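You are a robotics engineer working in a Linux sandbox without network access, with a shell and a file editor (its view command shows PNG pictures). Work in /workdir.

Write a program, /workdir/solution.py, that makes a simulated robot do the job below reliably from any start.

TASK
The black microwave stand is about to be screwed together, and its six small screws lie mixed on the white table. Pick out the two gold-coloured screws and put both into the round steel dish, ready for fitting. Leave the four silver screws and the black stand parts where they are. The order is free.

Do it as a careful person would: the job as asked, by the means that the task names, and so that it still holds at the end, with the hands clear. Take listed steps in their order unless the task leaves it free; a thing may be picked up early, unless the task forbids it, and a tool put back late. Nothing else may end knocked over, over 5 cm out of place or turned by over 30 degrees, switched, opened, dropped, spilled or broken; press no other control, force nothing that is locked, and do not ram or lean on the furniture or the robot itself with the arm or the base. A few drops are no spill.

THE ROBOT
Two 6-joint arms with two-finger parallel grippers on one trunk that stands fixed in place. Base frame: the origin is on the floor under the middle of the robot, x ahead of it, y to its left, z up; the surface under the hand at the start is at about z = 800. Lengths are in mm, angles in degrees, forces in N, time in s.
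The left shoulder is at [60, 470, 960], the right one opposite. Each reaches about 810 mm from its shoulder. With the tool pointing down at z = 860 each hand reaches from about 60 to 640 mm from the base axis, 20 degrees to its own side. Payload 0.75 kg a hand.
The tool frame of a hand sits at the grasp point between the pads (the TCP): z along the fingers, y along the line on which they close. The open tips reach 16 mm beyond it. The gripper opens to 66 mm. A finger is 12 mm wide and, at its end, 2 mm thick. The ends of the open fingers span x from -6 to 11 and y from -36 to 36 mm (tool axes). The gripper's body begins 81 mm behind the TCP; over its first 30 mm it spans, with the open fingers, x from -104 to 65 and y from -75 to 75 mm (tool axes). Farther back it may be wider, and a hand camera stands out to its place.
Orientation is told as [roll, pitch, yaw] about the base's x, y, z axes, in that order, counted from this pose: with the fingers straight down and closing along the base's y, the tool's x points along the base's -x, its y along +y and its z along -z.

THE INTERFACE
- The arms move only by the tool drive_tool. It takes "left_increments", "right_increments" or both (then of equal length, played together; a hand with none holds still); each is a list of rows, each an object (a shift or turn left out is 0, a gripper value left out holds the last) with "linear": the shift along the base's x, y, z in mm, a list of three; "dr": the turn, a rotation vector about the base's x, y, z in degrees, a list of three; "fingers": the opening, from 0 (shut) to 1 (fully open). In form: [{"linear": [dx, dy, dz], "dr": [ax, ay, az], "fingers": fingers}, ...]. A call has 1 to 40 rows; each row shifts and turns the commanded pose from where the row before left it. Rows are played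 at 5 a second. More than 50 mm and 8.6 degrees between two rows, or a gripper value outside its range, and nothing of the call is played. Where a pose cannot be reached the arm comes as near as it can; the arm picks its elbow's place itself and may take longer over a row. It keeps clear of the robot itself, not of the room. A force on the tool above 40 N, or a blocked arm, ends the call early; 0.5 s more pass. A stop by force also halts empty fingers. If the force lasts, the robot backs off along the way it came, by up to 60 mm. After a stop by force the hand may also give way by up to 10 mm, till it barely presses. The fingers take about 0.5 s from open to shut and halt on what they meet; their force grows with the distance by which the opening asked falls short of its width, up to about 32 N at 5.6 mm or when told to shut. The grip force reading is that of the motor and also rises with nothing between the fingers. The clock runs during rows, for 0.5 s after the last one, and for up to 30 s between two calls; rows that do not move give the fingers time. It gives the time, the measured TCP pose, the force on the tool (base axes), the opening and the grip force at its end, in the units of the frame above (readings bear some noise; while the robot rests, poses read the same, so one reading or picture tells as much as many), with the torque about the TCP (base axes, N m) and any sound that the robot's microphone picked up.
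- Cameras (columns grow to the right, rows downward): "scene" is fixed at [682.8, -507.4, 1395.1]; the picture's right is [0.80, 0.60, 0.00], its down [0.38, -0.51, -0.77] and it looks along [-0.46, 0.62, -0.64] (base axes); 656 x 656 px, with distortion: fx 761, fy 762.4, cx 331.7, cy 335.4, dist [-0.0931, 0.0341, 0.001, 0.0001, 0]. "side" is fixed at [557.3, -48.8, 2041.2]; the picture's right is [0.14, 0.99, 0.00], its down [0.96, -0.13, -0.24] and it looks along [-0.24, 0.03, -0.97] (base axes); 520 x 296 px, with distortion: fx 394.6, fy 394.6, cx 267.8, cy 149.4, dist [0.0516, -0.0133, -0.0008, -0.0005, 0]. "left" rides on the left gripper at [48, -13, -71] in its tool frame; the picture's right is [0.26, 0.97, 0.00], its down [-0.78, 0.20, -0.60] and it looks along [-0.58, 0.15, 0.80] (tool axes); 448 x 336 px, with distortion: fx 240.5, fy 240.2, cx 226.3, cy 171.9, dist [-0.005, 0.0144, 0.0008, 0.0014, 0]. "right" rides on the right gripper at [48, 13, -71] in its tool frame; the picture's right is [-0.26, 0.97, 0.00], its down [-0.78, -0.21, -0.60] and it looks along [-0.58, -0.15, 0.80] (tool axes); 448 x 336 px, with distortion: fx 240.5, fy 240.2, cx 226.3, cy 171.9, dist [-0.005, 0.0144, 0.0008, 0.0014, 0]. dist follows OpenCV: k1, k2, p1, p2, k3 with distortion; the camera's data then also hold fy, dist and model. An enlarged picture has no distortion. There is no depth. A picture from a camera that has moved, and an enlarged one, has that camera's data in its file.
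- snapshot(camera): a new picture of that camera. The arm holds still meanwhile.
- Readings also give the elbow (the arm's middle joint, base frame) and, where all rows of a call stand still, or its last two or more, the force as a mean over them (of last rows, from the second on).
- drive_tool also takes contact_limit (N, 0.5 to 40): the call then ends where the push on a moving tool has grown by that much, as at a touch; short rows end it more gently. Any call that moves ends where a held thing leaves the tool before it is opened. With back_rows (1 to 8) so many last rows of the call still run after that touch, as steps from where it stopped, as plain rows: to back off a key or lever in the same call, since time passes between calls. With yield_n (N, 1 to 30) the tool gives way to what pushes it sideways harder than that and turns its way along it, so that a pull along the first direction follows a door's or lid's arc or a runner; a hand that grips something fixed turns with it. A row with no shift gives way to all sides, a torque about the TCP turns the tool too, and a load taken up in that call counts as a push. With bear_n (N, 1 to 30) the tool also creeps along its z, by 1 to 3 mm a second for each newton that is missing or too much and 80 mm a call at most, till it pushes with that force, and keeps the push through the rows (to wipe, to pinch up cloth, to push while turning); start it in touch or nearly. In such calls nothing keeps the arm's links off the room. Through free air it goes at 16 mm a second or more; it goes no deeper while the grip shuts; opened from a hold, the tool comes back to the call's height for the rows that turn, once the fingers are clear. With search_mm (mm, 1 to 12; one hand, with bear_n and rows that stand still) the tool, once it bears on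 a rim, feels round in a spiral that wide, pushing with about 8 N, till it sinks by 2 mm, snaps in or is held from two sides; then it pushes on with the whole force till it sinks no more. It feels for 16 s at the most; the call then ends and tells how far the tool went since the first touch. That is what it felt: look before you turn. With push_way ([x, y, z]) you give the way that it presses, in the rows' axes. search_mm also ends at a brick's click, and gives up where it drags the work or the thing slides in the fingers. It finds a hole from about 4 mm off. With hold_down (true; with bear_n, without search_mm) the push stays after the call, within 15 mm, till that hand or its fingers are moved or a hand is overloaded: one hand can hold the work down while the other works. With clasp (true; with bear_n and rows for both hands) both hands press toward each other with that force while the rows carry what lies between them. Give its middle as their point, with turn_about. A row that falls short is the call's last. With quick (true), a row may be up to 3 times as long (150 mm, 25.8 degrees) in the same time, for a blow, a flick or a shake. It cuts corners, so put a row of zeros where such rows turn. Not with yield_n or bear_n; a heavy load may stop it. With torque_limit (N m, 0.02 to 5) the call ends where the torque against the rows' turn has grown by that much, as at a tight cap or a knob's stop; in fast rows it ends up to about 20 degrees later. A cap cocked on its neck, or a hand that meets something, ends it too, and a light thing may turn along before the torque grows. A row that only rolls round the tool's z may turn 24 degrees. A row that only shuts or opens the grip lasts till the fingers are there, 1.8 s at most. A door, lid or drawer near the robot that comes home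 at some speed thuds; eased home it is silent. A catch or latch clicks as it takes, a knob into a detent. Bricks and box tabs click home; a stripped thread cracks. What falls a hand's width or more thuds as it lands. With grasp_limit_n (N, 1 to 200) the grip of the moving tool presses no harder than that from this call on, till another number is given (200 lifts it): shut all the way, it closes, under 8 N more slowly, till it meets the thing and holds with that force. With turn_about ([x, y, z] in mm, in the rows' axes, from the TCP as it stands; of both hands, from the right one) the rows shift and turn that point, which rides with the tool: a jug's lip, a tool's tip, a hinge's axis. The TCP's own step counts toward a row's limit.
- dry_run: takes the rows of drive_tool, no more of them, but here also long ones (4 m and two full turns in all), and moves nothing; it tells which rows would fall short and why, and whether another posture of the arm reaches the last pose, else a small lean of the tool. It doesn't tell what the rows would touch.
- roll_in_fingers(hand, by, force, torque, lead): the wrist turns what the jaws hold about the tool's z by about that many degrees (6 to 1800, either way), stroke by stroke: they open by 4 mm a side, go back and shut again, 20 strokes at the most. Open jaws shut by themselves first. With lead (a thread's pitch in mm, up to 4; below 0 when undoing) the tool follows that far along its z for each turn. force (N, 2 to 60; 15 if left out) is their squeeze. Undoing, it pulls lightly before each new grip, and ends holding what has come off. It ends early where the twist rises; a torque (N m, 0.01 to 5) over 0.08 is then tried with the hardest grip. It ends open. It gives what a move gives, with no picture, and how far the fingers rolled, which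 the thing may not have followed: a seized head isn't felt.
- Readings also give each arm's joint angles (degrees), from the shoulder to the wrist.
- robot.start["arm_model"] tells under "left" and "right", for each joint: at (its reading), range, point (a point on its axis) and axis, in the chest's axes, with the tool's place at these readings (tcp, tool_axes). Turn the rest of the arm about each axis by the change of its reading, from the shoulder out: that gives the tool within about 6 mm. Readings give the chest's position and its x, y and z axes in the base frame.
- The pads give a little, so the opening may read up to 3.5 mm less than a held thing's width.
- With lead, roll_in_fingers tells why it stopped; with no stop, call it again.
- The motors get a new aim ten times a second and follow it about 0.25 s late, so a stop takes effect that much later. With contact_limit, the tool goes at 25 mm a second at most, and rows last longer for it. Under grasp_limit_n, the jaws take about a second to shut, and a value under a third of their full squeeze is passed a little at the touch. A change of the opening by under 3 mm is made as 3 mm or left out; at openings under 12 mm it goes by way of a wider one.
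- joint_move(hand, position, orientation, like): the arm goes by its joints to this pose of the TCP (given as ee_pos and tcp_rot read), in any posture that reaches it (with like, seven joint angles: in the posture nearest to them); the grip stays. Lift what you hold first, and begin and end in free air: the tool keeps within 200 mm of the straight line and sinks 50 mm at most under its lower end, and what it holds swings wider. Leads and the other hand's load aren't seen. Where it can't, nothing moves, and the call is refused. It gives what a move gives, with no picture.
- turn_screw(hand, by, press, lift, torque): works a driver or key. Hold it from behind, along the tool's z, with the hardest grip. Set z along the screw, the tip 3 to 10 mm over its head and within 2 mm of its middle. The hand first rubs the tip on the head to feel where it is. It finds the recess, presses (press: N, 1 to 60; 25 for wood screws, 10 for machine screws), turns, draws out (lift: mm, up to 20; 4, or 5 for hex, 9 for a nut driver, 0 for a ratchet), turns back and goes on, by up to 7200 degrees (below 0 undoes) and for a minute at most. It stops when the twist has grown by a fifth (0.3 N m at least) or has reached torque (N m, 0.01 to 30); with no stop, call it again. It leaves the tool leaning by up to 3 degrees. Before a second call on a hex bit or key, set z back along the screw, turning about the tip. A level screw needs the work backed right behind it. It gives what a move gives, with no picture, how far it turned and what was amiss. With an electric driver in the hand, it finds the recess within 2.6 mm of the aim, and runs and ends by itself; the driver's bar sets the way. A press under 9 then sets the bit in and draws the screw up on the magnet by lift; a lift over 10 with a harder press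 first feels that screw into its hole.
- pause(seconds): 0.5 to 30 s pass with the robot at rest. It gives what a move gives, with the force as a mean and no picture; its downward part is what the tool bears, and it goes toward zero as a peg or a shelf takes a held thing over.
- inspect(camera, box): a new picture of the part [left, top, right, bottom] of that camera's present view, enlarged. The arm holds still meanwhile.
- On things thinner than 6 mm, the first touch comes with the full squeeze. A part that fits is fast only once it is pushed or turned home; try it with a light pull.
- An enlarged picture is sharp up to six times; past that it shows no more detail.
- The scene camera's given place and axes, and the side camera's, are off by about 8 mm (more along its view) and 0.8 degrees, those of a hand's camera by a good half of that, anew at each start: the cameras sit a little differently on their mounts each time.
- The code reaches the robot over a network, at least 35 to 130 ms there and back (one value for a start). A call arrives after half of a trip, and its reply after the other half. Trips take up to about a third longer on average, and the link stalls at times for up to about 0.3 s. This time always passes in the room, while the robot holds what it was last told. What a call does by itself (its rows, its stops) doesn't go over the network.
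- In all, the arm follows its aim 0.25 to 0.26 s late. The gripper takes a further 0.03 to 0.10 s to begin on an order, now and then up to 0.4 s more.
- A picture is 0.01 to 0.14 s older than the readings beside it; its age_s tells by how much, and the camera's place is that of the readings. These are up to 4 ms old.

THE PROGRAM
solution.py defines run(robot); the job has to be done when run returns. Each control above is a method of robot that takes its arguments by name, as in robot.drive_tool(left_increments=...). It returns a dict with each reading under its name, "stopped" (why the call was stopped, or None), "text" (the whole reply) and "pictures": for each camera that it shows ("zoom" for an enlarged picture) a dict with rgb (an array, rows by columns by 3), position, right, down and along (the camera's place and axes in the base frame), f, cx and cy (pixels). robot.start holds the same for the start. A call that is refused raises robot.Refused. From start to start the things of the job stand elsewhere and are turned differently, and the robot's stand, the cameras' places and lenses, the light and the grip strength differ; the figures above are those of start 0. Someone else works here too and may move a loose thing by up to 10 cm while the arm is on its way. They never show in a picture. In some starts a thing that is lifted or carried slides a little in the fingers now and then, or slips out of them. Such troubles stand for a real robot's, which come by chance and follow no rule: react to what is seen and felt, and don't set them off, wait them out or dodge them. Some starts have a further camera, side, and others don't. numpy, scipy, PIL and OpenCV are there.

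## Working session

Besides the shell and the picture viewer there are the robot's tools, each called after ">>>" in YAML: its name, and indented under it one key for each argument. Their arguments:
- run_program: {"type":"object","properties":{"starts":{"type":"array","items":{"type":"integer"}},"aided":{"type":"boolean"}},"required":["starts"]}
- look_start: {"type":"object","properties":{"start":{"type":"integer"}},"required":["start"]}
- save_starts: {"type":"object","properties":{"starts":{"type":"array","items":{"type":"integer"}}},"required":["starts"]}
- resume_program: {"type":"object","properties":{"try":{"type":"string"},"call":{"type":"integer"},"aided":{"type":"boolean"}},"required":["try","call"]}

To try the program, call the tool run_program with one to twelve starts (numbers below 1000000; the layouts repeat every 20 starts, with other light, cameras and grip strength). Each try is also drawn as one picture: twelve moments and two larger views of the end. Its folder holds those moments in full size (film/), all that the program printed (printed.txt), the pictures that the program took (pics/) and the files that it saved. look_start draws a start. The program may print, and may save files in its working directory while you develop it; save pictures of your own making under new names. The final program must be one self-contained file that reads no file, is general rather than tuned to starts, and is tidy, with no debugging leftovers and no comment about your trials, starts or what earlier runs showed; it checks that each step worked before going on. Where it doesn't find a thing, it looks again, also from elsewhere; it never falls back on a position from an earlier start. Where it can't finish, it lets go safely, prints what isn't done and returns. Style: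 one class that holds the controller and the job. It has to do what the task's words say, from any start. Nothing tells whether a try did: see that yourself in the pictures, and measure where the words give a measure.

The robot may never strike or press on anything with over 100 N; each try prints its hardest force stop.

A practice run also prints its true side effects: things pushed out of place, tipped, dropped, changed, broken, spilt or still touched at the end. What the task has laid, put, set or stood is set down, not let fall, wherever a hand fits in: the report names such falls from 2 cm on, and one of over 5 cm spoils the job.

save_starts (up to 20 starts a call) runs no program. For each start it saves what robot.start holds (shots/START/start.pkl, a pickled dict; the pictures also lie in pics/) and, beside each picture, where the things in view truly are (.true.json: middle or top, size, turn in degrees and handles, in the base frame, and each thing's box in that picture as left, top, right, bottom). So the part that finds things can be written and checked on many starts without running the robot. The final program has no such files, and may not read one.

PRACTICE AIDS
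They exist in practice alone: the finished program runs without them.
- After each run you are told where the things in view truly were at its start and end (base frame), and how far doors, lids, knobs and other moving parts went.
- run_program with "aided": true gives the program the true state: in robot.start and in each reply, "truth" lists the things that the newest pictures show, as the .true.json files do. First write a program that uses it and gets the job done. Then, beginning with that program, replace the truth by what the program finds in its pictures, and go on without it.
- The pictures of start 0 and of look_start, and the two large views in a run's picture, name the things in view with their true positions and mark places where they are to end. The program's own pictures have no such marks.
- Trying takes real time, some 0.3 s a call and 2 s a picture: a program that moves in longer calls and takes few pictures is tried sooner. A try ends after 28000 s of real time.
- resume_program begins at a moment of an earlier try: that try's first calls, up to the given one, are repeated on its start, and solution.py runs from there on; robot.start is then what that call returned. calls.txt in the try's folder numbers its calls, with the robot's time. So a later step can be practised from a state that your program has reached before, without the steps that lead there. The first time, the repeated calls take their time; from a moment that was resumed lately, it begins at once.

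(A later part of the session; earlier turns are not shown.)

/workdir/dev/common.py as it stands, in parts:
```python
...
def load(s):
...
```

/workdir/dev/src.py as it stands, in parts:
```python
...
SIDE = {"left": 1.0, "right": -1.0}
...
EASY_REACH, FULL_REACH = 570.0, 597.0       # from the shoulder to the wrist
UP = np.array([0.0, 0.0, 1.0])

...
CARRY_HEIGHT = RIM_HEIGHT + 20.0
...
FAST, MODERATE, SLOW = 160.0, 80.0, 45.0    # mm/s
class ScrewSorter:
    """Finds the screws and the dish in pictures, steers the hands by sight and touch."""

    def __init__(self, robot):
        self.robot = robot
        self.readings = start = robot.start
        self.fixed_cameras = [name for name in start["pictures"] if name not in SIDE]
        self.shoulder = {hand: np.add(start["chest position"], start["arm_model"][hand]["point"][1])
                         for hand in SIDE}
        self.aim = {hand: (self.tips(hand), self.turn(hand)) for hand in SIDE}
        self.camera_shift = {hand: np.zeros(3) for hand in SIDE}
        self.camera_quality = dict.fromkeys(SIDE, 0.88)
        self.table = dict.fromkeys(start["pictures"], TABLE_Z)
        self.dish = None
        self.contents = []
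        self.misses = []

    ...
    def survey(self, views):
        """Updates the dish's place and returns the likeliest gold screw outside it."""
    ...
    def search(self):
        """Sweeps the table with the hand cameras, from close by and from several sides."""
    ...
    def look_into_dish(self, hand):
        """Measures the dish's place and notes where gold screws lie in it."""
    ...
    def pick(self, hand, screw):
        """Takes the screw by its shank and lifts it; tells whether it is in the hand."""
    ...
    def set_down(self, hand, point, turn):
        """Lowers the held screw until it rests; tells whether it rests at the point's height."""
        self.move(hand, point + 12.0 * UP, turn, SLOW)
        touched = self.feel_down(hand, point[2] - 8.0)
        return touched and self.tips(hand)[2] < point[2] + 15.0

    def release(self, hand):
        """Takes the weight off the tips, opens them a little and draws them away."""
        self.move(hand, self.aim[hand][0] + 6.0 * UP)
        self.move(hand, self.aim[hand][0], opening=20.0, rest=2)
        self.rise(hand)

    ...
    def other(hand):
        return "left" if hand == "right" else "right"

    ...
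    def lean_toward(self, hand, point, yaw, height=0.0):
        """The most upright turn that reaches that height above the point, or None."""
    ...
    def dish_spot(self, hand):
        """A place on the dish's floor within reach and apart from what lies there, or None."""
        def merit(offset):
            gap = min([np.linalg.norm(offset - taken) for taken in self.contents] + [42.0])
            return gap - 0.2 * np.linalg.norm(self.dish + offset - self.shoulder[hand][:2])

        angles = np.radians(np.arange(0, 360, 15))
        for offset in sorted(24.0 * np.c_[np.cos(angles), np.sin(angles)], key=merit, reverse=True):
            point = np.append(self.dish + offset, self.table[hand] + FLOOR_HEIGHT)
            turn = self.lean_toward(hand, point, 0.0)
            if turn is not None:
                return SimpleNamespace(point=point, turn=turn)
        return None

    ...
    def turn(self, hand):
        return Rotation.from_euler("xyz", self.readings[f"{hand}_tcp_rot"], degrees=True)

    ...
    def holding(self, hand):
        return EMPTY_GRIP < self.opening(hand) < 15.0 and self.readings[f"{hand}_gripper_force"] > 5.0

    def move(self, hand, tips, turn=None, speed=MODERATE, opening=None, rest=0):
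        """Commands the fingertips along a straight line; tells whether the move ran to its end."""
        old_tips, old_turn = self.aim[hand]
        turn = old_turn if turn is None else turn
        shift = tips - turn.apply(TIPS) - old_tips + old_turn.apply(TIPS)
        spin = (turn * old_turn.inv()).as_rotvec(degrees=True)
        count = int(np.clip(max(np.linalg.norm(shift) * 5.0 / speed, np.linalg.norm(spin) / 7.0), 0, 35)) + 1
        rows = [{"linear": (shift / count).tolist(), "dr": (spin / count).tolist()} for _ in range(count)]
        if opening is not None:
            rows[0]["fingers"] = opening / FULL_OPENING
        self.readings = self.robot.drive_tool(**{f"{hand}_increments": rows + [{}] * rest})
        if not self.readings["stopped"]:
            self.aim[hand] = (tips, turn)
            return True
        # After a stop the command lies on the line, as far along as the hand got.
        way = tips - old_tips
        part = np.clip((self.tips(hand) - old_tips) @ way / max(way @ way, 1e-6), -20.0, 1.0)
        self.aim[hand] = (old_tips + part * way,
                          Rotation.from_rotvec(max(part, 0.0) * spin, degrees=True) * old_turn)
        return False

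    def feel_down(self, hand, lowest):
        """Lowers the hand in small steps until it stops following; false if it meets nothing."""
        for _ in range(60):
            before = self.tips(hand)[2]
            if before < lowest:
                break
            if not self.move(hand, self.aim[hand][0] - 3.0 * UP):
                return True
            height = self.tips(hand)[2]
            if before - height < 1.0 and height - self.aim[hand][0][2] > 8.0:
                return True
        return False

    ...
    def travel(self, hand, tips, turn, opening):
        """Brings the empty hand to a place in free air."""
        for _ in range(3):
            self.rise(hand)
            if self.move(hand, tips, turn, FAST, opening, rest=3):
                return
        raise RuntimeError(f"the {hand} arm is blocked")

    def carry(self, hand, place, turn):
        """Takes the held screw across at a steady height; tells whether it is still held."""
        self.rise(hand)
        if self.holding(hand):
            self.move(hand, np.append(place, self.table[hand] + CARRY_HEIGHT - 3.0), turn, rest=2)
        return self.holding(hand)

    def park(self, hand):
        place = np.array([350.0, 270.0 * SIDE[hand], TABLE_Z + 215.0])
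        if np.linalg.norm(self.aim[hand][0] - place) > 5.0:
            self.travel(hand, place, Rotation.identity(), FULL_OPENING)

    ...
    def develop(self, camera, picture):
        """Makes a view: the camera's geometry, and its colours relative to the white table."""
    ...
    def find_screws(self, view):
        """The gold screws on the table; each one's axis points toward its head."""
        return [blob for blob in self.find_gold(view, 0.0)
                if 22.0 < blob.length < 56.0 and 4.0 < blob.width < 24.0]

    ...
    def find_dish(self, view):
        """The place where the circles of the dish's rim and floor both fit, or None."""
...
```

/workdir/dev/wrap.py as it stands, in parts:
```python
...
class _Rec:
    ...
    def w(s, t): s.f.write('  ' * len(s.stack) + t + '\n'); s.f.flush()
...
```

```bash
cd /workdir && for d in runs/007*; do echo -n "$d "; grep -h "> feel_table" $d/trace.txt | tr -s ' ' | tr '\n' ' '; grep -c "find_dish.*None" $d/trace.txt; done; ls runs/007_start108; cat runs/007_start108/trace.txt | cut -c1-220 | head -90
```

```text
runs/007_start100  > feel_table [right, [438.3, -202.0, 800.0], 24.00]  > feel_table [left, [471.4, 113.4, 800.0], 24.00] 3
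runs/007_start101  > feel_table [left, [520.1, 165.4, 800.0], 24.00]  > feel_table [right, [490.4, -151.1, 800.0], 24.00] 3
runs/007_start102  > feel_table [right, [440.5, -142.4, 800.0], 24.00]  > feel_table [left, [469.5, 168.4, 800.0], 24.00] 3
runs/007_start103  > feel_table [right, [439.5, -92.3, 800.0], 24.00]  > feel_table [left, [469.8, 215.2, 800.0], 24.00] 2
runs/007_start104  > feel_table [right, [441.1, -153.0, 800.0], 24.00]  > feel_table [left, [470.3, 160.9, 800.0], 24.00] 4
runs/007_start105  > feel_table [right, [437.4, -141.2, 800.0], 24.00]  > feel_table [left, [472.8, 164.4, 800.0], 24.00] 2
runs/007_start106  > feel_table [right, [440.3, -192.5, 800.0], 24.00]  > feel_table [left, [470.0, 115.7, 800.0], 24.00] 3
runs/007_start107  > feel_table [right, [436.3, -196.4, 800.0], 24.00]  > feel_table [left, [469.3, 111.7, 800.0], 24.00] 2
runs/007_start108  > feel_table [right, [441.2, -150.6, 800.0], 24.00]  > feel_table [left, [469.8, 167.3, 800.0], 24.00] 4
runs/007_start109  > feel_table [right, [442.5, -196.9, 800.0], 24.00]  > feel_table [left, [469.3, 118.2, 800.0], 24.00] 3
runs/007_start110  > feel_table [right, [440.4, -99.8, 800.0], 24.00]  > feel_table [left, [472.8, 211.6, 800.0], 24.00] 1
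runs/007_start111  > feel_table [right, [493.2, -97.1, 800.0], 24.00]  > feel_table [left, [518.0, 223.8, 800.0], 24.00] 2
calls.txt
film
film.png
log.pkl
pics
printed.txt
solution.py
trace.txt
> survey [[view:scene, view:right, view:left, view:side]]
  find_dish scene {middle=[365.5, -31.5] score=0.68}
  find_dish right {middle=[385.0, -19.5] score=0.54}
  find_dish left {middle=[367.0, -28.5] score=0.46}
  find_dish side None
  find_gold scene [{middle=[423.0, -148.3] axis=[1.0, -0.09] length=34.91 width=13.89 area=262.25 strength=0.19}, {middle=[443.9, 170.7] axis=[-0.9, 0.43] length=36.72 width=10.30 area=224.25 strength=0.18}]
  find_gold right [{middle=[442.6, -140.3] axis=[1.0, -0.03] length=38.57 width=9.59 area=236.75 strength=0.19}]
  find_gold left [{middle=[449.3, 167.3] axis=[-0.82, 0.57] length=32.28 width=12.37 area=211.50 strength=0.19}]
  find_gold side [{middle=[449.2, 165.2] axis=[0.95, -0.32] length=9.65 width=7.12 area=49.75 strength=0.10}, {middle=[442.7, -156.9] axis=[0.98, -0.21] length=9.48 width=7.22 area=55.50 strength=0.10}]
< survey {middle=[423.0, -148.3] axis=[1.0, -0.09] length=34.91 width=13.89 area=262.25 strength=0.19}
> park [left]
  mv l t=2.8 aim[[350.0, 270.0, 1015.0], R[0.0, 0.0, 0.0]] lag[1.0, -1.2, -3.3] z=1011.7 F[12.3, -9.9, 5.0] w=66.0 g=0.1 
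> look_into_dish [right]
  mv r t=5.0 aim[[365.5, -31.5, 929.0], R[0.0, 0.0, 0.0]] lag[-0.4, -3.4, 0.7] z=929.7 F[-13.0, -18.9, -4.7] w=66.0 g=0.1 
  PIC 0 right 
  find_dish right {middle=[386.5, -22.5] score=0.62}
  find_gold right []
< look_into_dish []
> pick [right, {middle=[423.0, -148.3] axis=[1.0, -0.09] length=34.91 width=13.89 area=262.25 strength=0.19}]
  > straddle [right, {middle=[423.0, -148.3] axis=[1.0, -0.09] length=34.91 width=13.89 area=262.25 strength=0.19}, 24.00]
    mv r t=7.4 aim[[419.0, -147.9, 905.0], R[0.0, 0.0, -5.0]] lag[-2.8, -0.6, -12.2] z=892.8 F[15.4, 13.8, -0.7] w=23.7 g=0.1 
    PIC 1 right 
    cal [2.9, -9.4, -3.7]
    find_dish right {middle=[386.5, -31.5] score=0.31}
    find_gold right [{middle=[442.6, -150.4] axis=[1.0, -0.03] length=38.04 width=10.01 area=213.75 strength=0.26}]
    mv r t=9.8 aim[[438.6, -150.3, 858.0], R[0.0, 0.0, -2.0]] lag[-2.1, 0.3, 6.0] z=864.0 F[0.4, 1.5, 4.5] w=23.7 g=0.0 
    PIC 2 right 
    cal [2.5, -9.3, -3.2]
    find_gold right [{middle=[442.5, -150.6] axis=[1.0, -0.03] length=37.63 width=10.04 area=217.50 strength=0.28}]
    mv r t=11.9 aim[[440.6, -150.8, 820.0], R[0.0, 0.0, -2.0]] lag[-2.0, 0.0, 6.3] z=826.3 F[2.0, 2.2, 5.2] w=23.7 g=0.1 
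    PIC 3 right 
    cal [2.9, -9.4, -2.7]
    find_gold right [{middle=[443.2, -150.7] axis=[1.0, -0.02] length=39.56 width=12.03 area=249.50 strength=0.26}]
    > feel_table [right, [441.2, -150.6, 800.0], 24.00]
      mv r t=13.0 aim[[441.2, -150.6, 804.0], R[0.0, 0.0, -2.0]] lag[-2.2, 0.1, 6.8] z=810.8 F[3.2, 2.3, 4.6] w=23.7 g=0.1 
      mv r t=13.7 aim[[441.2, -150.6, 801.0], R[0.0, 0.0, -2.0]] lag[-2.1, 0.3, 6.0] z=807.0 F[1.7, 1.3, 5.7] w=23.7 g=0.0 
      mv r t=14.5 aim[[441.2, -150.6, 798.0], R[0.0, 0.0, -2.0]] lag[-1.9, 0.3, 6.0] z=804.0 F[2.0, 2.7, 4.9] w=23.7 g=0.0 
      mv r t=15.3 aim[[441.2, -150.6, 795.0], R[0.0, 0.0, -2.0]] lag[-1.9, -0.6, 6.0] z=801.0 F[0.9, 2.3, 5.8] w=23.7 g=0.0 
      mv r t=16.1 aim[[441.2, -150.6, 792.0], R[0.0, 0.0, -2.0]] lag[-1.8, -0.6, 8.3] z=800.3 F[0.3, 1.0, 9.2] w=23.9 g=0.2 
    < feel_table True
    PIC 4 right 
    cal [2.9, -9.4, -2.7]
    find_gold right [{middle=[444.9, -150.7] axis=[1.0, -0.03] length=42.06 width=13.04 area=302.25 strength=0.25}]
  < straddle True
  mv r t=17.7 aim[[441.2, -150.6, 794.0], R[0.0, 0.0, -2.0]] lag[-1.6, -3.1, 6.0] z=800.0 F[-1.9, -2.9, 7.8] w=14.1 g=2.3 
  mv r t=19.2 aim[[441.2, -150.6, 794.0], R[0.0, 0.0, -2.0]] lag[-1.5, -3.5, 6.1] z=800.1 F[-8.7, -6.8, 5.4] w=4.7 g=21.0 
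  mv r t=21.2 aim[[441.2, -150.6, 876.1], R[0.0, 0.0, -2.0]] lag[-4.6, -4.8, -17.0] z=859.1 F[-0.4, -0.4, -8.2] w=4.7 g=20.9 
  > gold_in_fingers [right]
    PIC 5 right 
  < gold_in_fingers True
< pick True
> deliver [right]
  > carry [right, [374.5, -52.3], R[0.0, 0.0, 0.0]]
    mv r t=23.9 aim[[374.5, -52.3, 859.1], R[0.0, 0.0, 0.0]] lag[-1.1, -3.3, 1.6] z=860.7 F[-10.9, -16.6, -2.5] w=4.7 g=21.1 
  < carry True
  PIC 6 right 
  find_dish right {middle=[391.0, -36.0] score=0.29}
  > set_down [right, [379.0, -56.8, 814.1], R[0.0, 0.0, 0.0]]
    mv r t=25.5 aim[[379.0, -56.8, 826.1], R[0.0, 0.0, 0.0]] lag[-1.2, 0.5, 6.6] z=832.7 F[2.1, 3.2, 5.6] w=4.7 g=20.5 
    mv r t=26.2 aim[[379.0, -56.8, 823.1], R[0.0, 0.0, 0.0]] lag[-1.3, 0.5, 7.0] z=830.1 F[1.6, 2.5, 5.4] w=4.7 g=20.9 
    mv r t=27.0 aim[[379.0, -56.8, 820.1], R[0.0, 0.0, 0.0]] lag[-1.2, -0.6, 6.7] z=826.8 F[2.6, 3.3, 5.3] w=4.7 g=20.6 
    mv r t=27.8 aim[[379.0, -56.8, 817.1], R[0.0, 0.0, 0.0]] lag[-1.2, -0.9, 6.1] z=823.2 F[1.6, 3.1, 4.4] w=4.7 g=20.4 
    mv r t=28.6 aim[[379.0, -56.8, 814.1], R[0.0, 0.0, 0.0]] lag[-1.2, -0.8, 6.9] z=821.0 F[1.8, 2.6, 5.4] w=4.7 g=20.8 
    mv r t=29.4 aim[[379.0, -56.8, 811.1], R[0.0, 0.0, 0.0]] lag[-1.1, -0.9, 6.6] z=817.7 F[1.9, 2.9, 5.6] w=4.7 g=20.9 
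    mv r t=30.2 aim[[379.0, -56.8, 808.1], R[0.0, 0.0, 0.0]] lag[-1.2, -0.8, 6.9] z=815.0 F[1.7, 1.4, 5.2] w=4.7 g=20.9 
    mv r t=30.9 aim[[379.0, -56.8, 805.1], R[0.0, 0.0, 0.0]] lag[-0.9, -0.5, 8.9] z=814.0 F[3.1, 4.7, 13.0] w=4.7 g=21.7 
    mv r t=31.7 aim[[379.0, -56.8, 802.1], R[0.0, 0.0, 0.0]] lag[-0.9, -0.5, 11.9] z=814.0 F[5.7, 7.6, 15.7] w=4.8 g=20.7 
  < set_down True
  > release [right]
    mv r t=32.5 aim[[379.0, -56.8, 808.1], R[0.0, 0.0, 0.0]] lag[-0.9, -0.6, 5.9] z=814.0 F[2.1, 1.9, 8.9] w=4.7 g=21.0 
    mv r t=34.3 aim[[379.0, -56.8, 808.1], R[0.0, 0.0, 0.0]] lag[-0.9, 0.3, 6.1] z=814.2 F[2.4, 3.3, 0.2] w=19.6 g=0.1 
    mv r t=36.1 aim[[379.0, -56.8, 876.1], R[0.0, 0.0, 0.0]] lag[-4.7, -5.3, -18.3] z=857.8 F[-1.8, 0.1, -7.5] w=19.7 g=0.0 
  > look_into_dish [right]
    mv r t=37.6 aim[[388.6, -39.2, 929.1], R[2.0, -1.0, -0.0]] lag[0.2, -3.1, -4.0] z=925.1 F[-9.2, -12.4, -4.7] w=65.8 g=0.0 
    PIC 7 right 
    find_dish right {middle=[391.0, -31.5] score=0.56}
    find_gold right [{middle=[380.1, -64.2] axis=[0.99, -0.17] length=37.32 width=10.19 area=236.25 strength=0.22}]
  < look_into_dish [[-10.9, -32.7]]
> park [right]
  mv r t=40.6 aim[[350.0, -270.0, 1015.0], R[0.0, 0.0, 0.0]] lag[2.3, 2.5, -2.7] z=1012.3 F[11.2, 8.3, 1.0] w=65.8 g=0.1 
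PIC 8 scene 
PIC 9 side 
PIC 10 left 
PIC 11 right 
> survey [[view:scene, view:side, view:left, view:right]]
  find_dish scene {middle=[365.5, -31.5] score=0.66}
  find_dish side {middle=[379.0, -37.5] score=0.45}
  find_dish left None
  find_dish right None
  find_gold scene [{middle=[351.0, -70.2] axis=[0.97, -0.23] length=37.43 width=15.57 area=356.50 strength=0.20}, {middle=[443.9, 170.6] axis=[-0.91, 0.43] length=37.15 width=10.70 area=231.50 strength=0.17}]
```

View /workdir/runs/007_start108/film.png

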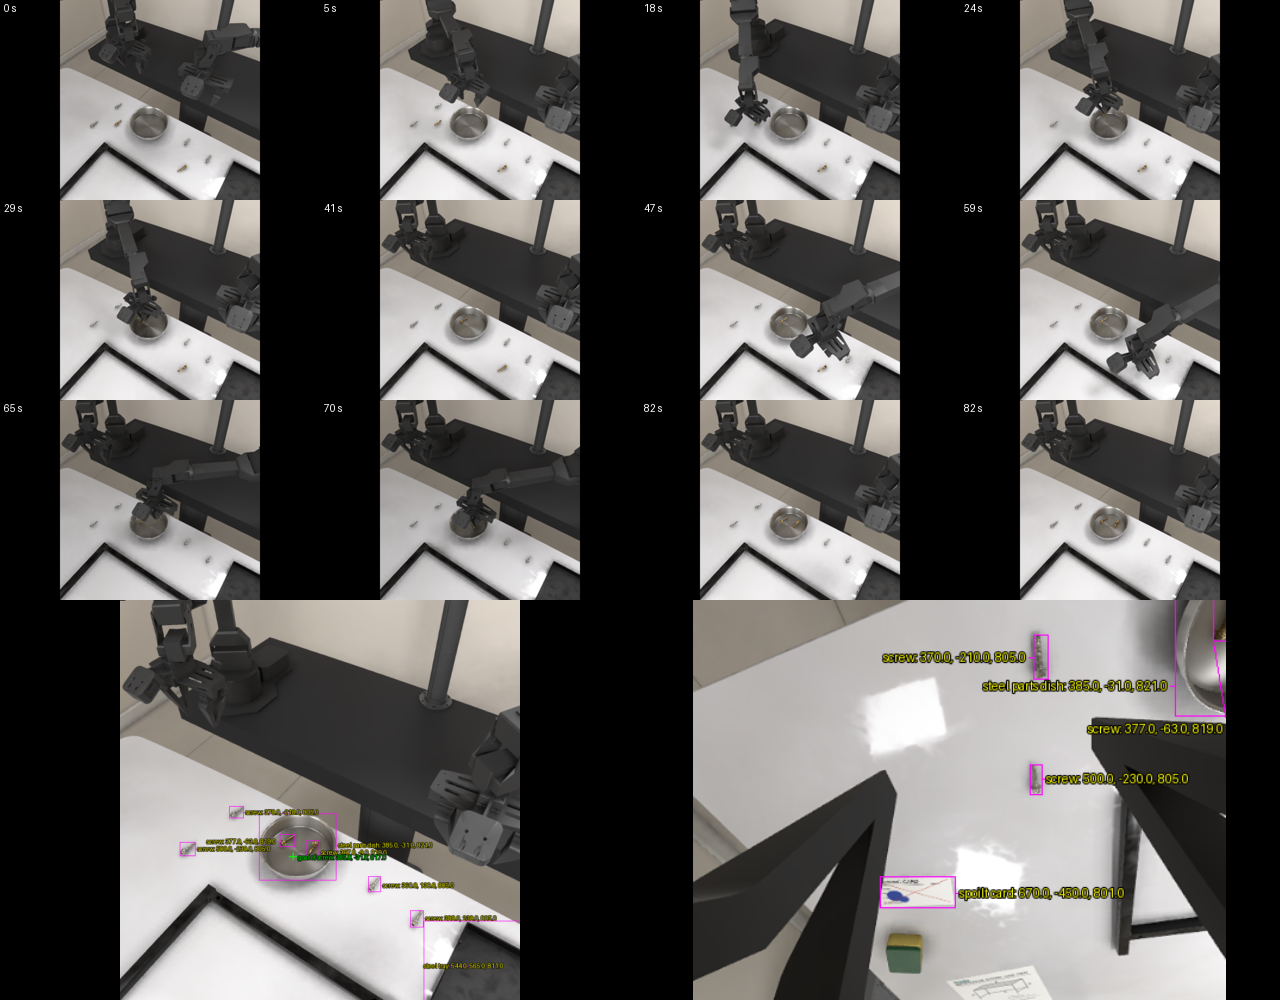

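```bash
cd /workdir && cat > dev/lag.py <<'E'
import re,glob,sys,numpy as np,collections
g=collections.defaultdict(list)
for f in glob.glob('/workdir/runs/'+sys.argv[1]+'/trace.txt'):
    st=[]
    for l in open(f):
        d=(len(l)-len(l.lstrip()))//2; l=l.strip(); st=st[:d]
        if l.startswith('> '): st.append([l.split()[1],0])
        elif l.startswith('mv') and st:
            lag=eval(re.search(r'lag(\[.*?\])',l)[1]); F=eval(re.search(r'F(\[.*?\])',l)[1]); z=float(re.search(r'z=([\d.]+)',l)[1])
            g[(st[-1][0],min(st[-1][1],2))].append(lag+[np.linalg.norm(F),z]); st[-1][1]+=1
for k,a in sorted(g.items()):
    a=np.array(a); print(k,len(a),' '.join(n+str(np.percentile(a[:,i],[0,50,100]).round().astype(int)) for i,n in enumerate(['x','y','z','F','h'])))
E
python3 dev/lag.py '00[567]*'
```

```text
('carry', 0) 59 x[-4 -2  0] y[-8  2  7] z[-14   1   6] F[ 5 24 34] h[844 865 875]
('deliver', 0) 15 x[-4 -2  1] y[-5  0  4] z[-25 -16   0] F[ 8 12 32] h[904 915 930]
('deliver', 1) 2 x[-4 -3 -2] y[-4 -2  0] z[-24 -23 -22] F[ 9 19 30] h[908 908 908]
('feel_table', 0) 54 x[-6 -2  1] y[-6  0  6] z[1 6 9] F[ 4  7 26] h[805 810 813]
('feel_table', 1) 54 x[-6 -2  1] y[-5  0  6] z[ 1  6 10] F[ 4  6 23] h[802 807 811]
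('feel_table', 2) 182 x[-5 -2  2] y[-5  0  5] z[ 2  7 14] F[ 5  9 24] h[797 801 807]
('look_into_dish', 0) 106 x[-5 -2  2] y[-6  1  6] z[-29  -2   3] F[ 5 23 32] h[899 927 933]
('look_into_dish', 1) 2 x[-4 -4 -3] y[2 3 4] z[0 0 1] F[23 23 24] h[929 929 930]
('park', 0) 80 x[-8  1  4] y[-4 -1  6] z[-19  -3   1] F[ 9 16 19] h[ 857 1012 1016]
('park', 1) 1 x[1 1 1] y[-2 -2 -2] z[-4 -4 -4] F[16 16 16] h[1011 1011 1011]
('pick', 0) 53 x[-4 -1  2] y[-5 -2  6] z[ 6  7 12] F[ 7 13 22] h[797 800 803]
('pick', 1) 53 x[-4 -1  2] y[-6 -2  6] z[ 6  7 12] F[ 5 11 20] h[797 800 803]
('pick', 2) 61 x[-8 -6 -4] y[-7  2  7] z[-26 -20 -15] F[ 8  9 10] h[849 857 863]
('release', 0) 53 x[-3 -1  1] y[-2  0  4] z[2 4 8] F[ 3  9 26] h[800 815 826]
('release', 1) 53 x[-3 -1  1] y[-4  0  3] z[1 4 9] F[ 0  8 21] h[800 816 826]
('release', 2) 85 x[-7 -4 -1] y[-8  3  8] z[-29 -23 -18] F[ 7  9 32] h[845 857 865]
('set_down', 0) 52 x[-5 -2  2] y[-5  0  6] z[1 6 9] F[ 4  7 28] h[826 832 836]
('set_down', 1) 52 x[-4 -1  2] y[-4  0  4] z[2 6 8] F[ 4  7 22] h[823 829 832]
('set_down', 2) 308 x[-4 -1  1] y[-4  0  4] z[ 2  6 14] F[ 4  8 25] h[809 819 829]
('straddle', 0) 54 x[-6 -3  1] y[-3 -1  6] z[-17 -12   4] F[ 1 21 29] h[888 893 909]
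('straddle', 1) 54 x[-6 -2  1] y[-4  0  4] z[-18   5   8] F[ 4  8 30] h[844 864 906]
('straddle', 2) 65 x[-6 -2  1] y[-4  0  5] z[0 6 8] F[ 4  7 24] h[820 826 865]
```

```bash
cd /workdir && python3 - <<'E'
import glob,pickle
for f in sorted(glob.glob('runs/00[56]*/log.pkl')):
    last=None;o=[]
    for i,(tag,c,p,r,t) in enumerate(pickle.load(open(f,'rb'))):
        d=[x['centre'][:2] for x in t if 'dish' in x['name']]
        if d and d[0]!=last:
            if last: o.append(f"{tag.split('/')[0]}/{tag.split('/')[-1]}-{c[0]} {d[0][0]-last[0]:.0f},{d[0][1]-last[1]:.0f}")
            last=d[0]
    print(f.split('/')[1],o)
E
grep -A1 "> carry" runs/007*/trace.txt | grep mv | cut -c1-150
```

```text
005_start21 ['deliver/look_into_dish-r 0,-1', 'deliver/look_into_dish-l -1,3']
005_start5 ['deliver/look_into_dish-l 0,3']
006_start11 ['deliver/look_into_dish-r 0,-1', 'deliver/look_into_dish-l 0,-1']
006_start12 ['deliver/look_into_dish-l -1,3']
006_start13 ['deliver/look_into_dish-r 0,-1']
006_start14 ['deliver/look_into_dish-r 0,1']
006_start15 ['deliver/look_into_dish-r -1,-2', 'deliver/look_into_dish-l 1,-3']
006_start16 []
006_start17 []
006_start18 []
006_start19 ['deliver/look_into_dish-l 0,2']
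006_start6 ['deliver/look_into_dish-l -1,2']
006_start7 ['deliver/look_into_dish-r 0,1', 'deliver/look_into_dish-l 0,2']
006_start8 []
runs/007_start100/trace.txt-    mv r t=25.2 aim[[357.5, -96.5, 860.0], R[0.0, 0.0, 0.0]] lag[-1.0, -4.0, 0.6] z=860.6 F[-10.2, -14.0, -0.7] w=4.6 g=31
runs/007_start100/trace.txt-    mv l t=66.7 aim[[375.8, -56.3, 858.4], R[-12.0, -7.0, 1.0]] lag[-1.8, 6.7, 3.6] z=862.0 F[-9.2, 17.4, 1.0] w=4.6 g=30.
runs/007_start101/trace.txt-    mv l t=28.6 aim[[422.0, 9.5, 859.7], R[-5.0, -4.0, 0.0]] lag[-1.5, 3.2, -0.1] z=859.6 F[-17.3, 22.4, -2.0] w=4.5 g=33.
runs/007_start101/trace.txt-    mv r t=73.1 aim[[421.0, -43.3, 857.0], R[0.0, 0.0, 0.0]] lag[-2.1, -4.0, 0.3] z=857.3 F[-17.3, -22.3, -2.4] w=4.5 g=32
runs/007_start102/trace.txt-    mv r t=25.9 aim[[367.0, -20.8, 855.8], R[0.0, 0.0, 0.0]] lag[-0.1, -3.8, 0.2] z=856.0 F[-13.2, -20.7, -2.1] w=4.4 g=33
runs/007_start102/trace.txt-    mv l t=66.3 aim[[367.0, 26.8, 859.6], R[0.0, 0.0, 0.0]] lag[-0.7, 2.9, 5.3] z=864.9 F[-12.9, 18.0, -1.4] w=4.4 g=33.7 
runs/007_start103/trace.txt-    mv r t=22.9 aim[[428.0, 5.5, 860.4], R[8.0, -6.0, -0.0]] lag[-2.5, -4.7, 2.6] z=863.0 F[-15.0, -20.0, -1.1] w=4.6 g=24
runs/007_start103/trace.txt-    mv l t=61.4 aim[[459.8, 25.5, 859.3], R[-7.0, -7.0, 0.0]] lag[-0.4, 3.6, -2.9] z=856.4 F[-20.7, 22.8, -2.2] w=4.6 g=24
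runs/007_start104/trace.txt-    mv r t=24.8 aim[[386.0, -75.5, 859.0], R[0.0, 0.0, 0.0]] lag[-1.6, -3.5, -14.5] z=844.4 F[12.0, 12.5, -2.1] w=4.5 g=33
runs/007_start104/trace.txt-    mv l t=69.0 aim[[394.0, -34.7, 857.8], R[-10.0, -7.0, 1.0]] lag[-2.4, 6.0, 1.0] z=858.8 F[-13.7, 21.5, -1.3] w=4.5 g=3
runs/007_start105/trace.txt-    mv r t=26.4 aim[[394.0, -34.3, 858.9], R[0.0, 0.0, 0.0]] lag[-0.8, -4.2, 1.5] z=860.4 F[-12.6, -16.1, -0.2] w=4.6 g=32
runs/007_start105/trace.txt-    mv l t=68.4 aim[[404.0, 17.0, 859.1], R[-2.0, -1.0, 0.0]] lag[-2.3, 4.6, 1.4] z=860.5 F[-15.1, 19.7, -1.8] w=4.4 g=32.
runs/007_start105/trace.txt-    mv l t=73.3 aim[[395.5, -0.2, 859.1], R[-3.0, -2.0, 0.0]] lag[-0.9, 1.5, 4.0] z=863.2 F[-3.6, 6.3, 2.5] w=4.4 g=33.3 
runs/007_start106/trace.txt-    mv r t=25.0 aim[[417.5, -87.5, 858.1], R[0.0, 0.0, 0.0]] lag[-1.6, -4.8, 0.2] z=858.3 F[-16.2, -17.2, -0.5] w=4.6 g=29
runs/007_start106/trace.txt-    mv l t=68.0 aim[[422.5, -33.2, 858.1], R[-11.0, -8.0, 1.0]] lag[-2.3, 4.9, -1.2] z=856.9 F[-17.6, 25.6, -2.4] w=4.3 g=
runs/007_start106/trace.txt-    mv l t=69.7 aim[[413.5, -54.2, 858.1], R[-13.0, -9.0, 1.0]] lag[-2.7, 5.3, -1.7] z=856.4 F[-13.5, 22.5, 0.7] w=4.3 g=2
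runs/007_start107/trace.txt-    mv r t=24.9 aim[[350.5, -74.8, 860.5], R[0.0, 0.0, 0.0]] lag[0.0, -5.4, 1.2] z=861.7 F[-10.5, -15.1, -0.5] w=4.5 g=29.
runs/007_start107/trace.txt-    mv l t=64.1 aim[[367.0, -22.7, 859.7], R[-3.0, -2.0, 0.0]] lag[-1.1, 3.8, 1.8] z=861.5 F[-13.8, 23.9, -2.4] w=4.5 g=30
runs/007_start107/trace.txt-    mv l t=65.7 aim[[355.0, -34.7, 859.7], R[-5.0, -3.0, 0.0]] lag[-1.4, 4.9, -4.5] z=855.2 F[9.0, -13.8, 2.2] w=4.5 g=30.
runs/007_start108/trace.txt-    mv r t=23.9 aim[[374.5, -52.3, 859.1], R[0.0, 0.0, 0.0]] lag[-1.1, -3.3, 1.6] z=860.7 F[-10.9, -16.6, -2.5] w=4.7 g=21
runs/007_start108/trace.txt-    mv l t=64.5 aim[[370.0, -4.7, 859.6], R[-2.0, -1.0, 0.0]] lag[-1.3, 3.3, 1.4] z=861.1 F[-13.9, 22.2, -1.8] w=4.7 g=21.
runs/007_start109/trace.txt-    mv r t=24.4 aim[[398.0, -107.0, 859.9], R[0.0, 0.0, 0.0]] lag[-3.8, -3.9, -1.2] z=858.7 F[-11.5, -14.3, -0.7] w=4.5 g=
runs/007_start109/trace.txt-    mv l t=64.5 aim[[391.0, -66.2, 860.8], R[-14.0, -8.0, 1.0]] lag[-2.8, 6.3, -0.6] z=860.1 F[-14.6, 22.5, -0.6] w=4.5 g=
runs/007_start110/trace.txt-    mv r t=24.6 aim[[401.5, 19.7, 858.8], R[8.0, -6.0, -0.0]] lag[-3.8, -5.4, 3.4] z=862.2 F[-10.2, -17.0, 0.5] w=4.6 g=28
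runs/007_start110/trace.txt-    mv l t=66.9 aim[[400.0, 82.3, 858.5], R[0.0, 0.0, 0.0]] lag[-4.5, 5.5, -0.3] z=858.2 F[-13.3, 17.0, -1.8] w=4.6 g=28.5
runs/007_start110/trace.txt-    mv l t=68.5 aim[[403.0, 52.3, 858.5], R[0.0, 0.0, 0.0]] lag[-2.3, 6.3, -0.9] z=857.6 F[-15.5, 19.7, -2.1] w=4.6 g=28.5
runs/007_start111/trace.txt-    mv r t=25.0 aim[[416.5, 9.2, 859.6], R[8.0, -6.0, -0.0]] lag[-1.5, -6.1, 1.0] z=860.5 F[-16.2, -23.7, -1.1] w=4.8 g=20
runs/007_start111/trace.txt-    mv l t=67.2 aim[[410.3, 63.7, 860.1], R[0.0, 0.0, 0.0]] lag[-1.9, 3.7, 1.6] z=861.7 F[-4.2, 6.8, 2.1] w=4.8 g=19.9 
runs/007_start111/trace.txt-    mv l t=68.6 aim[[425.3, 66.7, 860.1], R[0.0, 0.0, 0.0]] lag[-4.4, 1.2, 1.7] z=861.8 F[-16.5, 18.7, -2.5] w=4.8 g=20.6 
```

```bash
cd /workdir && python3 - <<'E'
s=open('dev/src.py').read()
s=s.replace("self.table[hand] + CARRY_HEIGHT - 3.0), turn, rest=2)","self.table[hand] + CARRY_HEIGHT + 4.0), turn, rest=2)")
s=s.replace('''        # After a stop the command lies on the line, as far along as the hand got.
''','''        # After a stop the command lies near the line, as far along as the hand got.
        self.jolted.add(hand)
''')
s=s.replace('''        self.camera_shift = {''','''        self.jolted = set()
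        self.camera_shift = {''')
s=s.replace('''            if self.move(hand, tips, turn, FAST, opening, rest=3):
                return
        raise RuntimeError(f"the {hand} arm is blocked")
''','''            if hand in self.jolted:
                self.recover_aim(hand)
            if self.move(hand, tips, turn, FAST, opening, rest=3):
                return
        raise RuntimeError(f"the {hand} arm is blocked")

    def recover_aim(self, hand):
        """Finds where the command lies after a stop: a sinking hand trails it by a steady amount."""
        self.jolted.discard(hand)
        tips = self.aim[hand][0]
        if self.move(hand, tips + 45.0 * UP) and self.move(hand, tips, speed=SLOW, rest=2):
            self.aim[hand] = (self.tips(hand) - SINKING_LAG * UP, self.turn(hand))
''')
s=s.replace('''UP = np.array''','''SINKING_LAG = 6.0                           # a sinking hand rests so far above its command
UP = np.array''')
s=s.replace("height - self.aim[hand][0][2] > 8.0","height - self.aim[hand][0][2] > SINKING_LAG + 2.0")
s=s.replace("< point[2] + 15.0","< point[2] + 20.0")
s=s.replace("sorted(24.0 * np.c_","sorted(20.0 * np.c_")
open('dev/src.py','w').write(s)
import sys; sys.path.insert(0,'dev')
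from common import load
for k in range(20):
    d,th=load(k); print(k,[t['centre'][:2] for t in th if 'dish' in t['name']],[t['centre'][:2] for t in th if t['name']=='screw' and abs(t.get('turned',t.get('turn',0)) +116)<2], 'side' in d['pictures'], [(t['name'],t['centre'],t.get('size')) for t in th if 'frame' in t['name']])
print(th[0])
E
```

```text
0 [[374.0, -73.0]] [] True []
1 [[432.0, -15.0]] [] True []
2 [[372.0, -11.0]] [] True []
3 [[439.0, 19.0]] [] True []
4 [[403.0, -44.0]] [] True []
5 [[398.0, -21.0]] [] True []
6 [[424.0, -76.0]] [] True []
7 [[369.0, -59.0]] [] True [('leg frame', [740.0, 24.0, 809.0], [400.0, 400.0, 19.0])]
8 [[385.0, -31.0]] [] True []
9 [[415.0, -85.0]] [] True []
10 [[410.0, 40.0]] [] True []
11 [[429.0, 33.0]] [] True []
12 [[433.0, -18.0]] [] True [('leg frame', [740.0, 74.0, 809.0], [400.0, 400.0, 19.0])]
13 [[378.0, 15.0]] [] True [('leg frame', [740.0, 74.0, 809.0], [400.0, 400.0, 19.0])]
14 [[361.0, 6.0]] [] True []
15 [[364.0, 46.0]] [] True [('leg frame', [740.0, 124.0, 809.0], [400.0, 400.0, 19.0])]
16 [[418.0, 64.0]] [] True []
17 [[422.0, -62.0]] [] True [('leg frame', [740.0, 24.0, 809.0], [400.0, 400.0, 19.0])]
18 [[405.0, -4.0]] [] True []
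19 [[426.0, -41.0]] [] True []
{'name': 'screw', 'centre': [490.0, -200.0, 805.0], 'size': [14.0, 14.0, 36.0], 'yaw': 90.0, 'tilt': 82, 'foot_top_z': [794.0, 816.0], 'box': [198, 96, 213, 101], 'boxes': {'side': [198, 96, 213, 101], 'scene': [179, 537, 199, 567], 'right': [210, 159, 221, 181]}}
```

```bash
cd /workdir && cat > dev/stage.py <<'E'

# ---------------- staged situations for testing the recovery paths (not part of the final program)
_DISH=[(374,-73),(432,-15),(372,-11),(439,19),(403,-44),(398,-21),(424,-76),(369,-59),(385,-31),(415,-85),(410,40),(429,33),(433,-18),(378,15),(361,6),(364,46),(418,64),(422,-62),(405,-4),(426,-41)]
def _fresh(job, rec):
    new=type(job)(rec); new.aim=job.aim; new.readings=job.readings; new.jolted=job.jolted; rec.w('======== staged'); return new
def _views(job): return [job.develop(n,p) for n,p in job.robot.start['pictures'].items()]
def _move_screw(job, rec, hand, to, yaw):
    if job.dish is None: job.survey(_views(job))
    sc=max((s for v in _views(job)[:1] for s in job.find_screws(v)), key=lambda s: s.middle[1]*SIDE[hand])
    job.park(job.other(hand)); assert job.pick(hand, sc)
    p=np.append(to, job.table[hand]); t=job.lean_toward(hand,p,yaw)
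    job.move(hand, job.aim[hand][0]+20*UP); job.carry(hand,p[:2],t); job.set_down(hand,p,t); job.release(hand); job.park(hand)
def _move_dish(job, rec, hand, by):
    job.survey(_views(job)); job.park(job.other(hand)); job.look_into_dish(hand)
    by=np.array(by,float); u=by/np.linalg.norm(by); a=np.append(job.dish+30*u,826.); b=np.append(job.dish+56*u+by,826.)
    ts=[job.lean_toward(hand,p,0.) for p in (a,b)]; t=max(ts,key=lambda r:r.magnitude())
    job.travel(hand,a+70*UP,t,0.); job.move(hand,a,rest=1); job.move(hand,b,speed=30,rest=1); job.move(hand,b-np.append(25*u,0)); job.park(hand)
def _drop(job, rec, phase, part, times=1):
    left={h:times for h in SIDE}; real=rec.drive_tool
    def drive(**k):
        (name,rows),=k.items(); h=name.split('_')[0]; n=sum(1 for r in rows if r)
        if rec.stack[-1:]==[phase] and left[h] and rec.job.holding(h) and n>=3:
            left[h]-=1; m=max(1,round(n*part)); rows=[dict(r) for r in rows[:m]]; rows[-1]['fingers']=0.2
            r=dict(real(**{name:rows+[{},{'fingers':0.0},{},{}]})); r['stopped']='staged slip'; rec.last=r; return r
        return real(**k)
    rec.drive_tool=drive
def _wrong_dish(job, rec, by):
    done=set(); real=type(job).deliver
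    def deliver(self,hand):
        if hand not in done: done.add(hand); self.dish=self.dish+np.array(by)*[1,SIDE[hand]]
        return real(self,hand)
    type(job).deliver=deliver
def _no_side(job, rec):
    rec.start=dict(rec.start,pictures={k:v for k,v in rec.start['pictures'].items() if k!='side'})
def _setup(job, rec):
    d=[t['centre'][:2] for t in rec.start['truth'] if 'dish' in t['name']][0]
    k=int(np.argmin(np.linalg.norm(np.array(_DISH)-d,axis=1))); steps=_PLAN.get(k,[]); print([(f.__name__,*a) for f,*a in steps])
    for f,*a in steps: f(job,rec,*a)
    rec.job=_fresh(job,rec); return rec.job
E
cat > dev/plan.py <<'E'
_PLAN={0:[(_move_screw,'right',(510,-125),70)],1:[(_move_screw,'left',(530,80),-75)],2:[(_move_dish,'left',(70,60))],3:[(_move_dish,'left',(-20,80))],
4:[(_drop,'pick',0.8)],5:[(_drop,'carry',0.3)],6:[(_drop,'carry',0.5)],7:[(_drop,'carry',0.6)],8:[(_drop,'carry',0.9)],9:[(_wrong_dish,(30,90))],
10:[(_move_screw,'right',(440,-52),15),(_no_side,)],11:[(_move_screw,'left',(490,125),-35),(_no_side,)]}
E
cat dev/src.py dev/wrap.py dev/stage.py dev/plan.py > solution.py; python3 -c "import solution"
```

```text
(no output)
```

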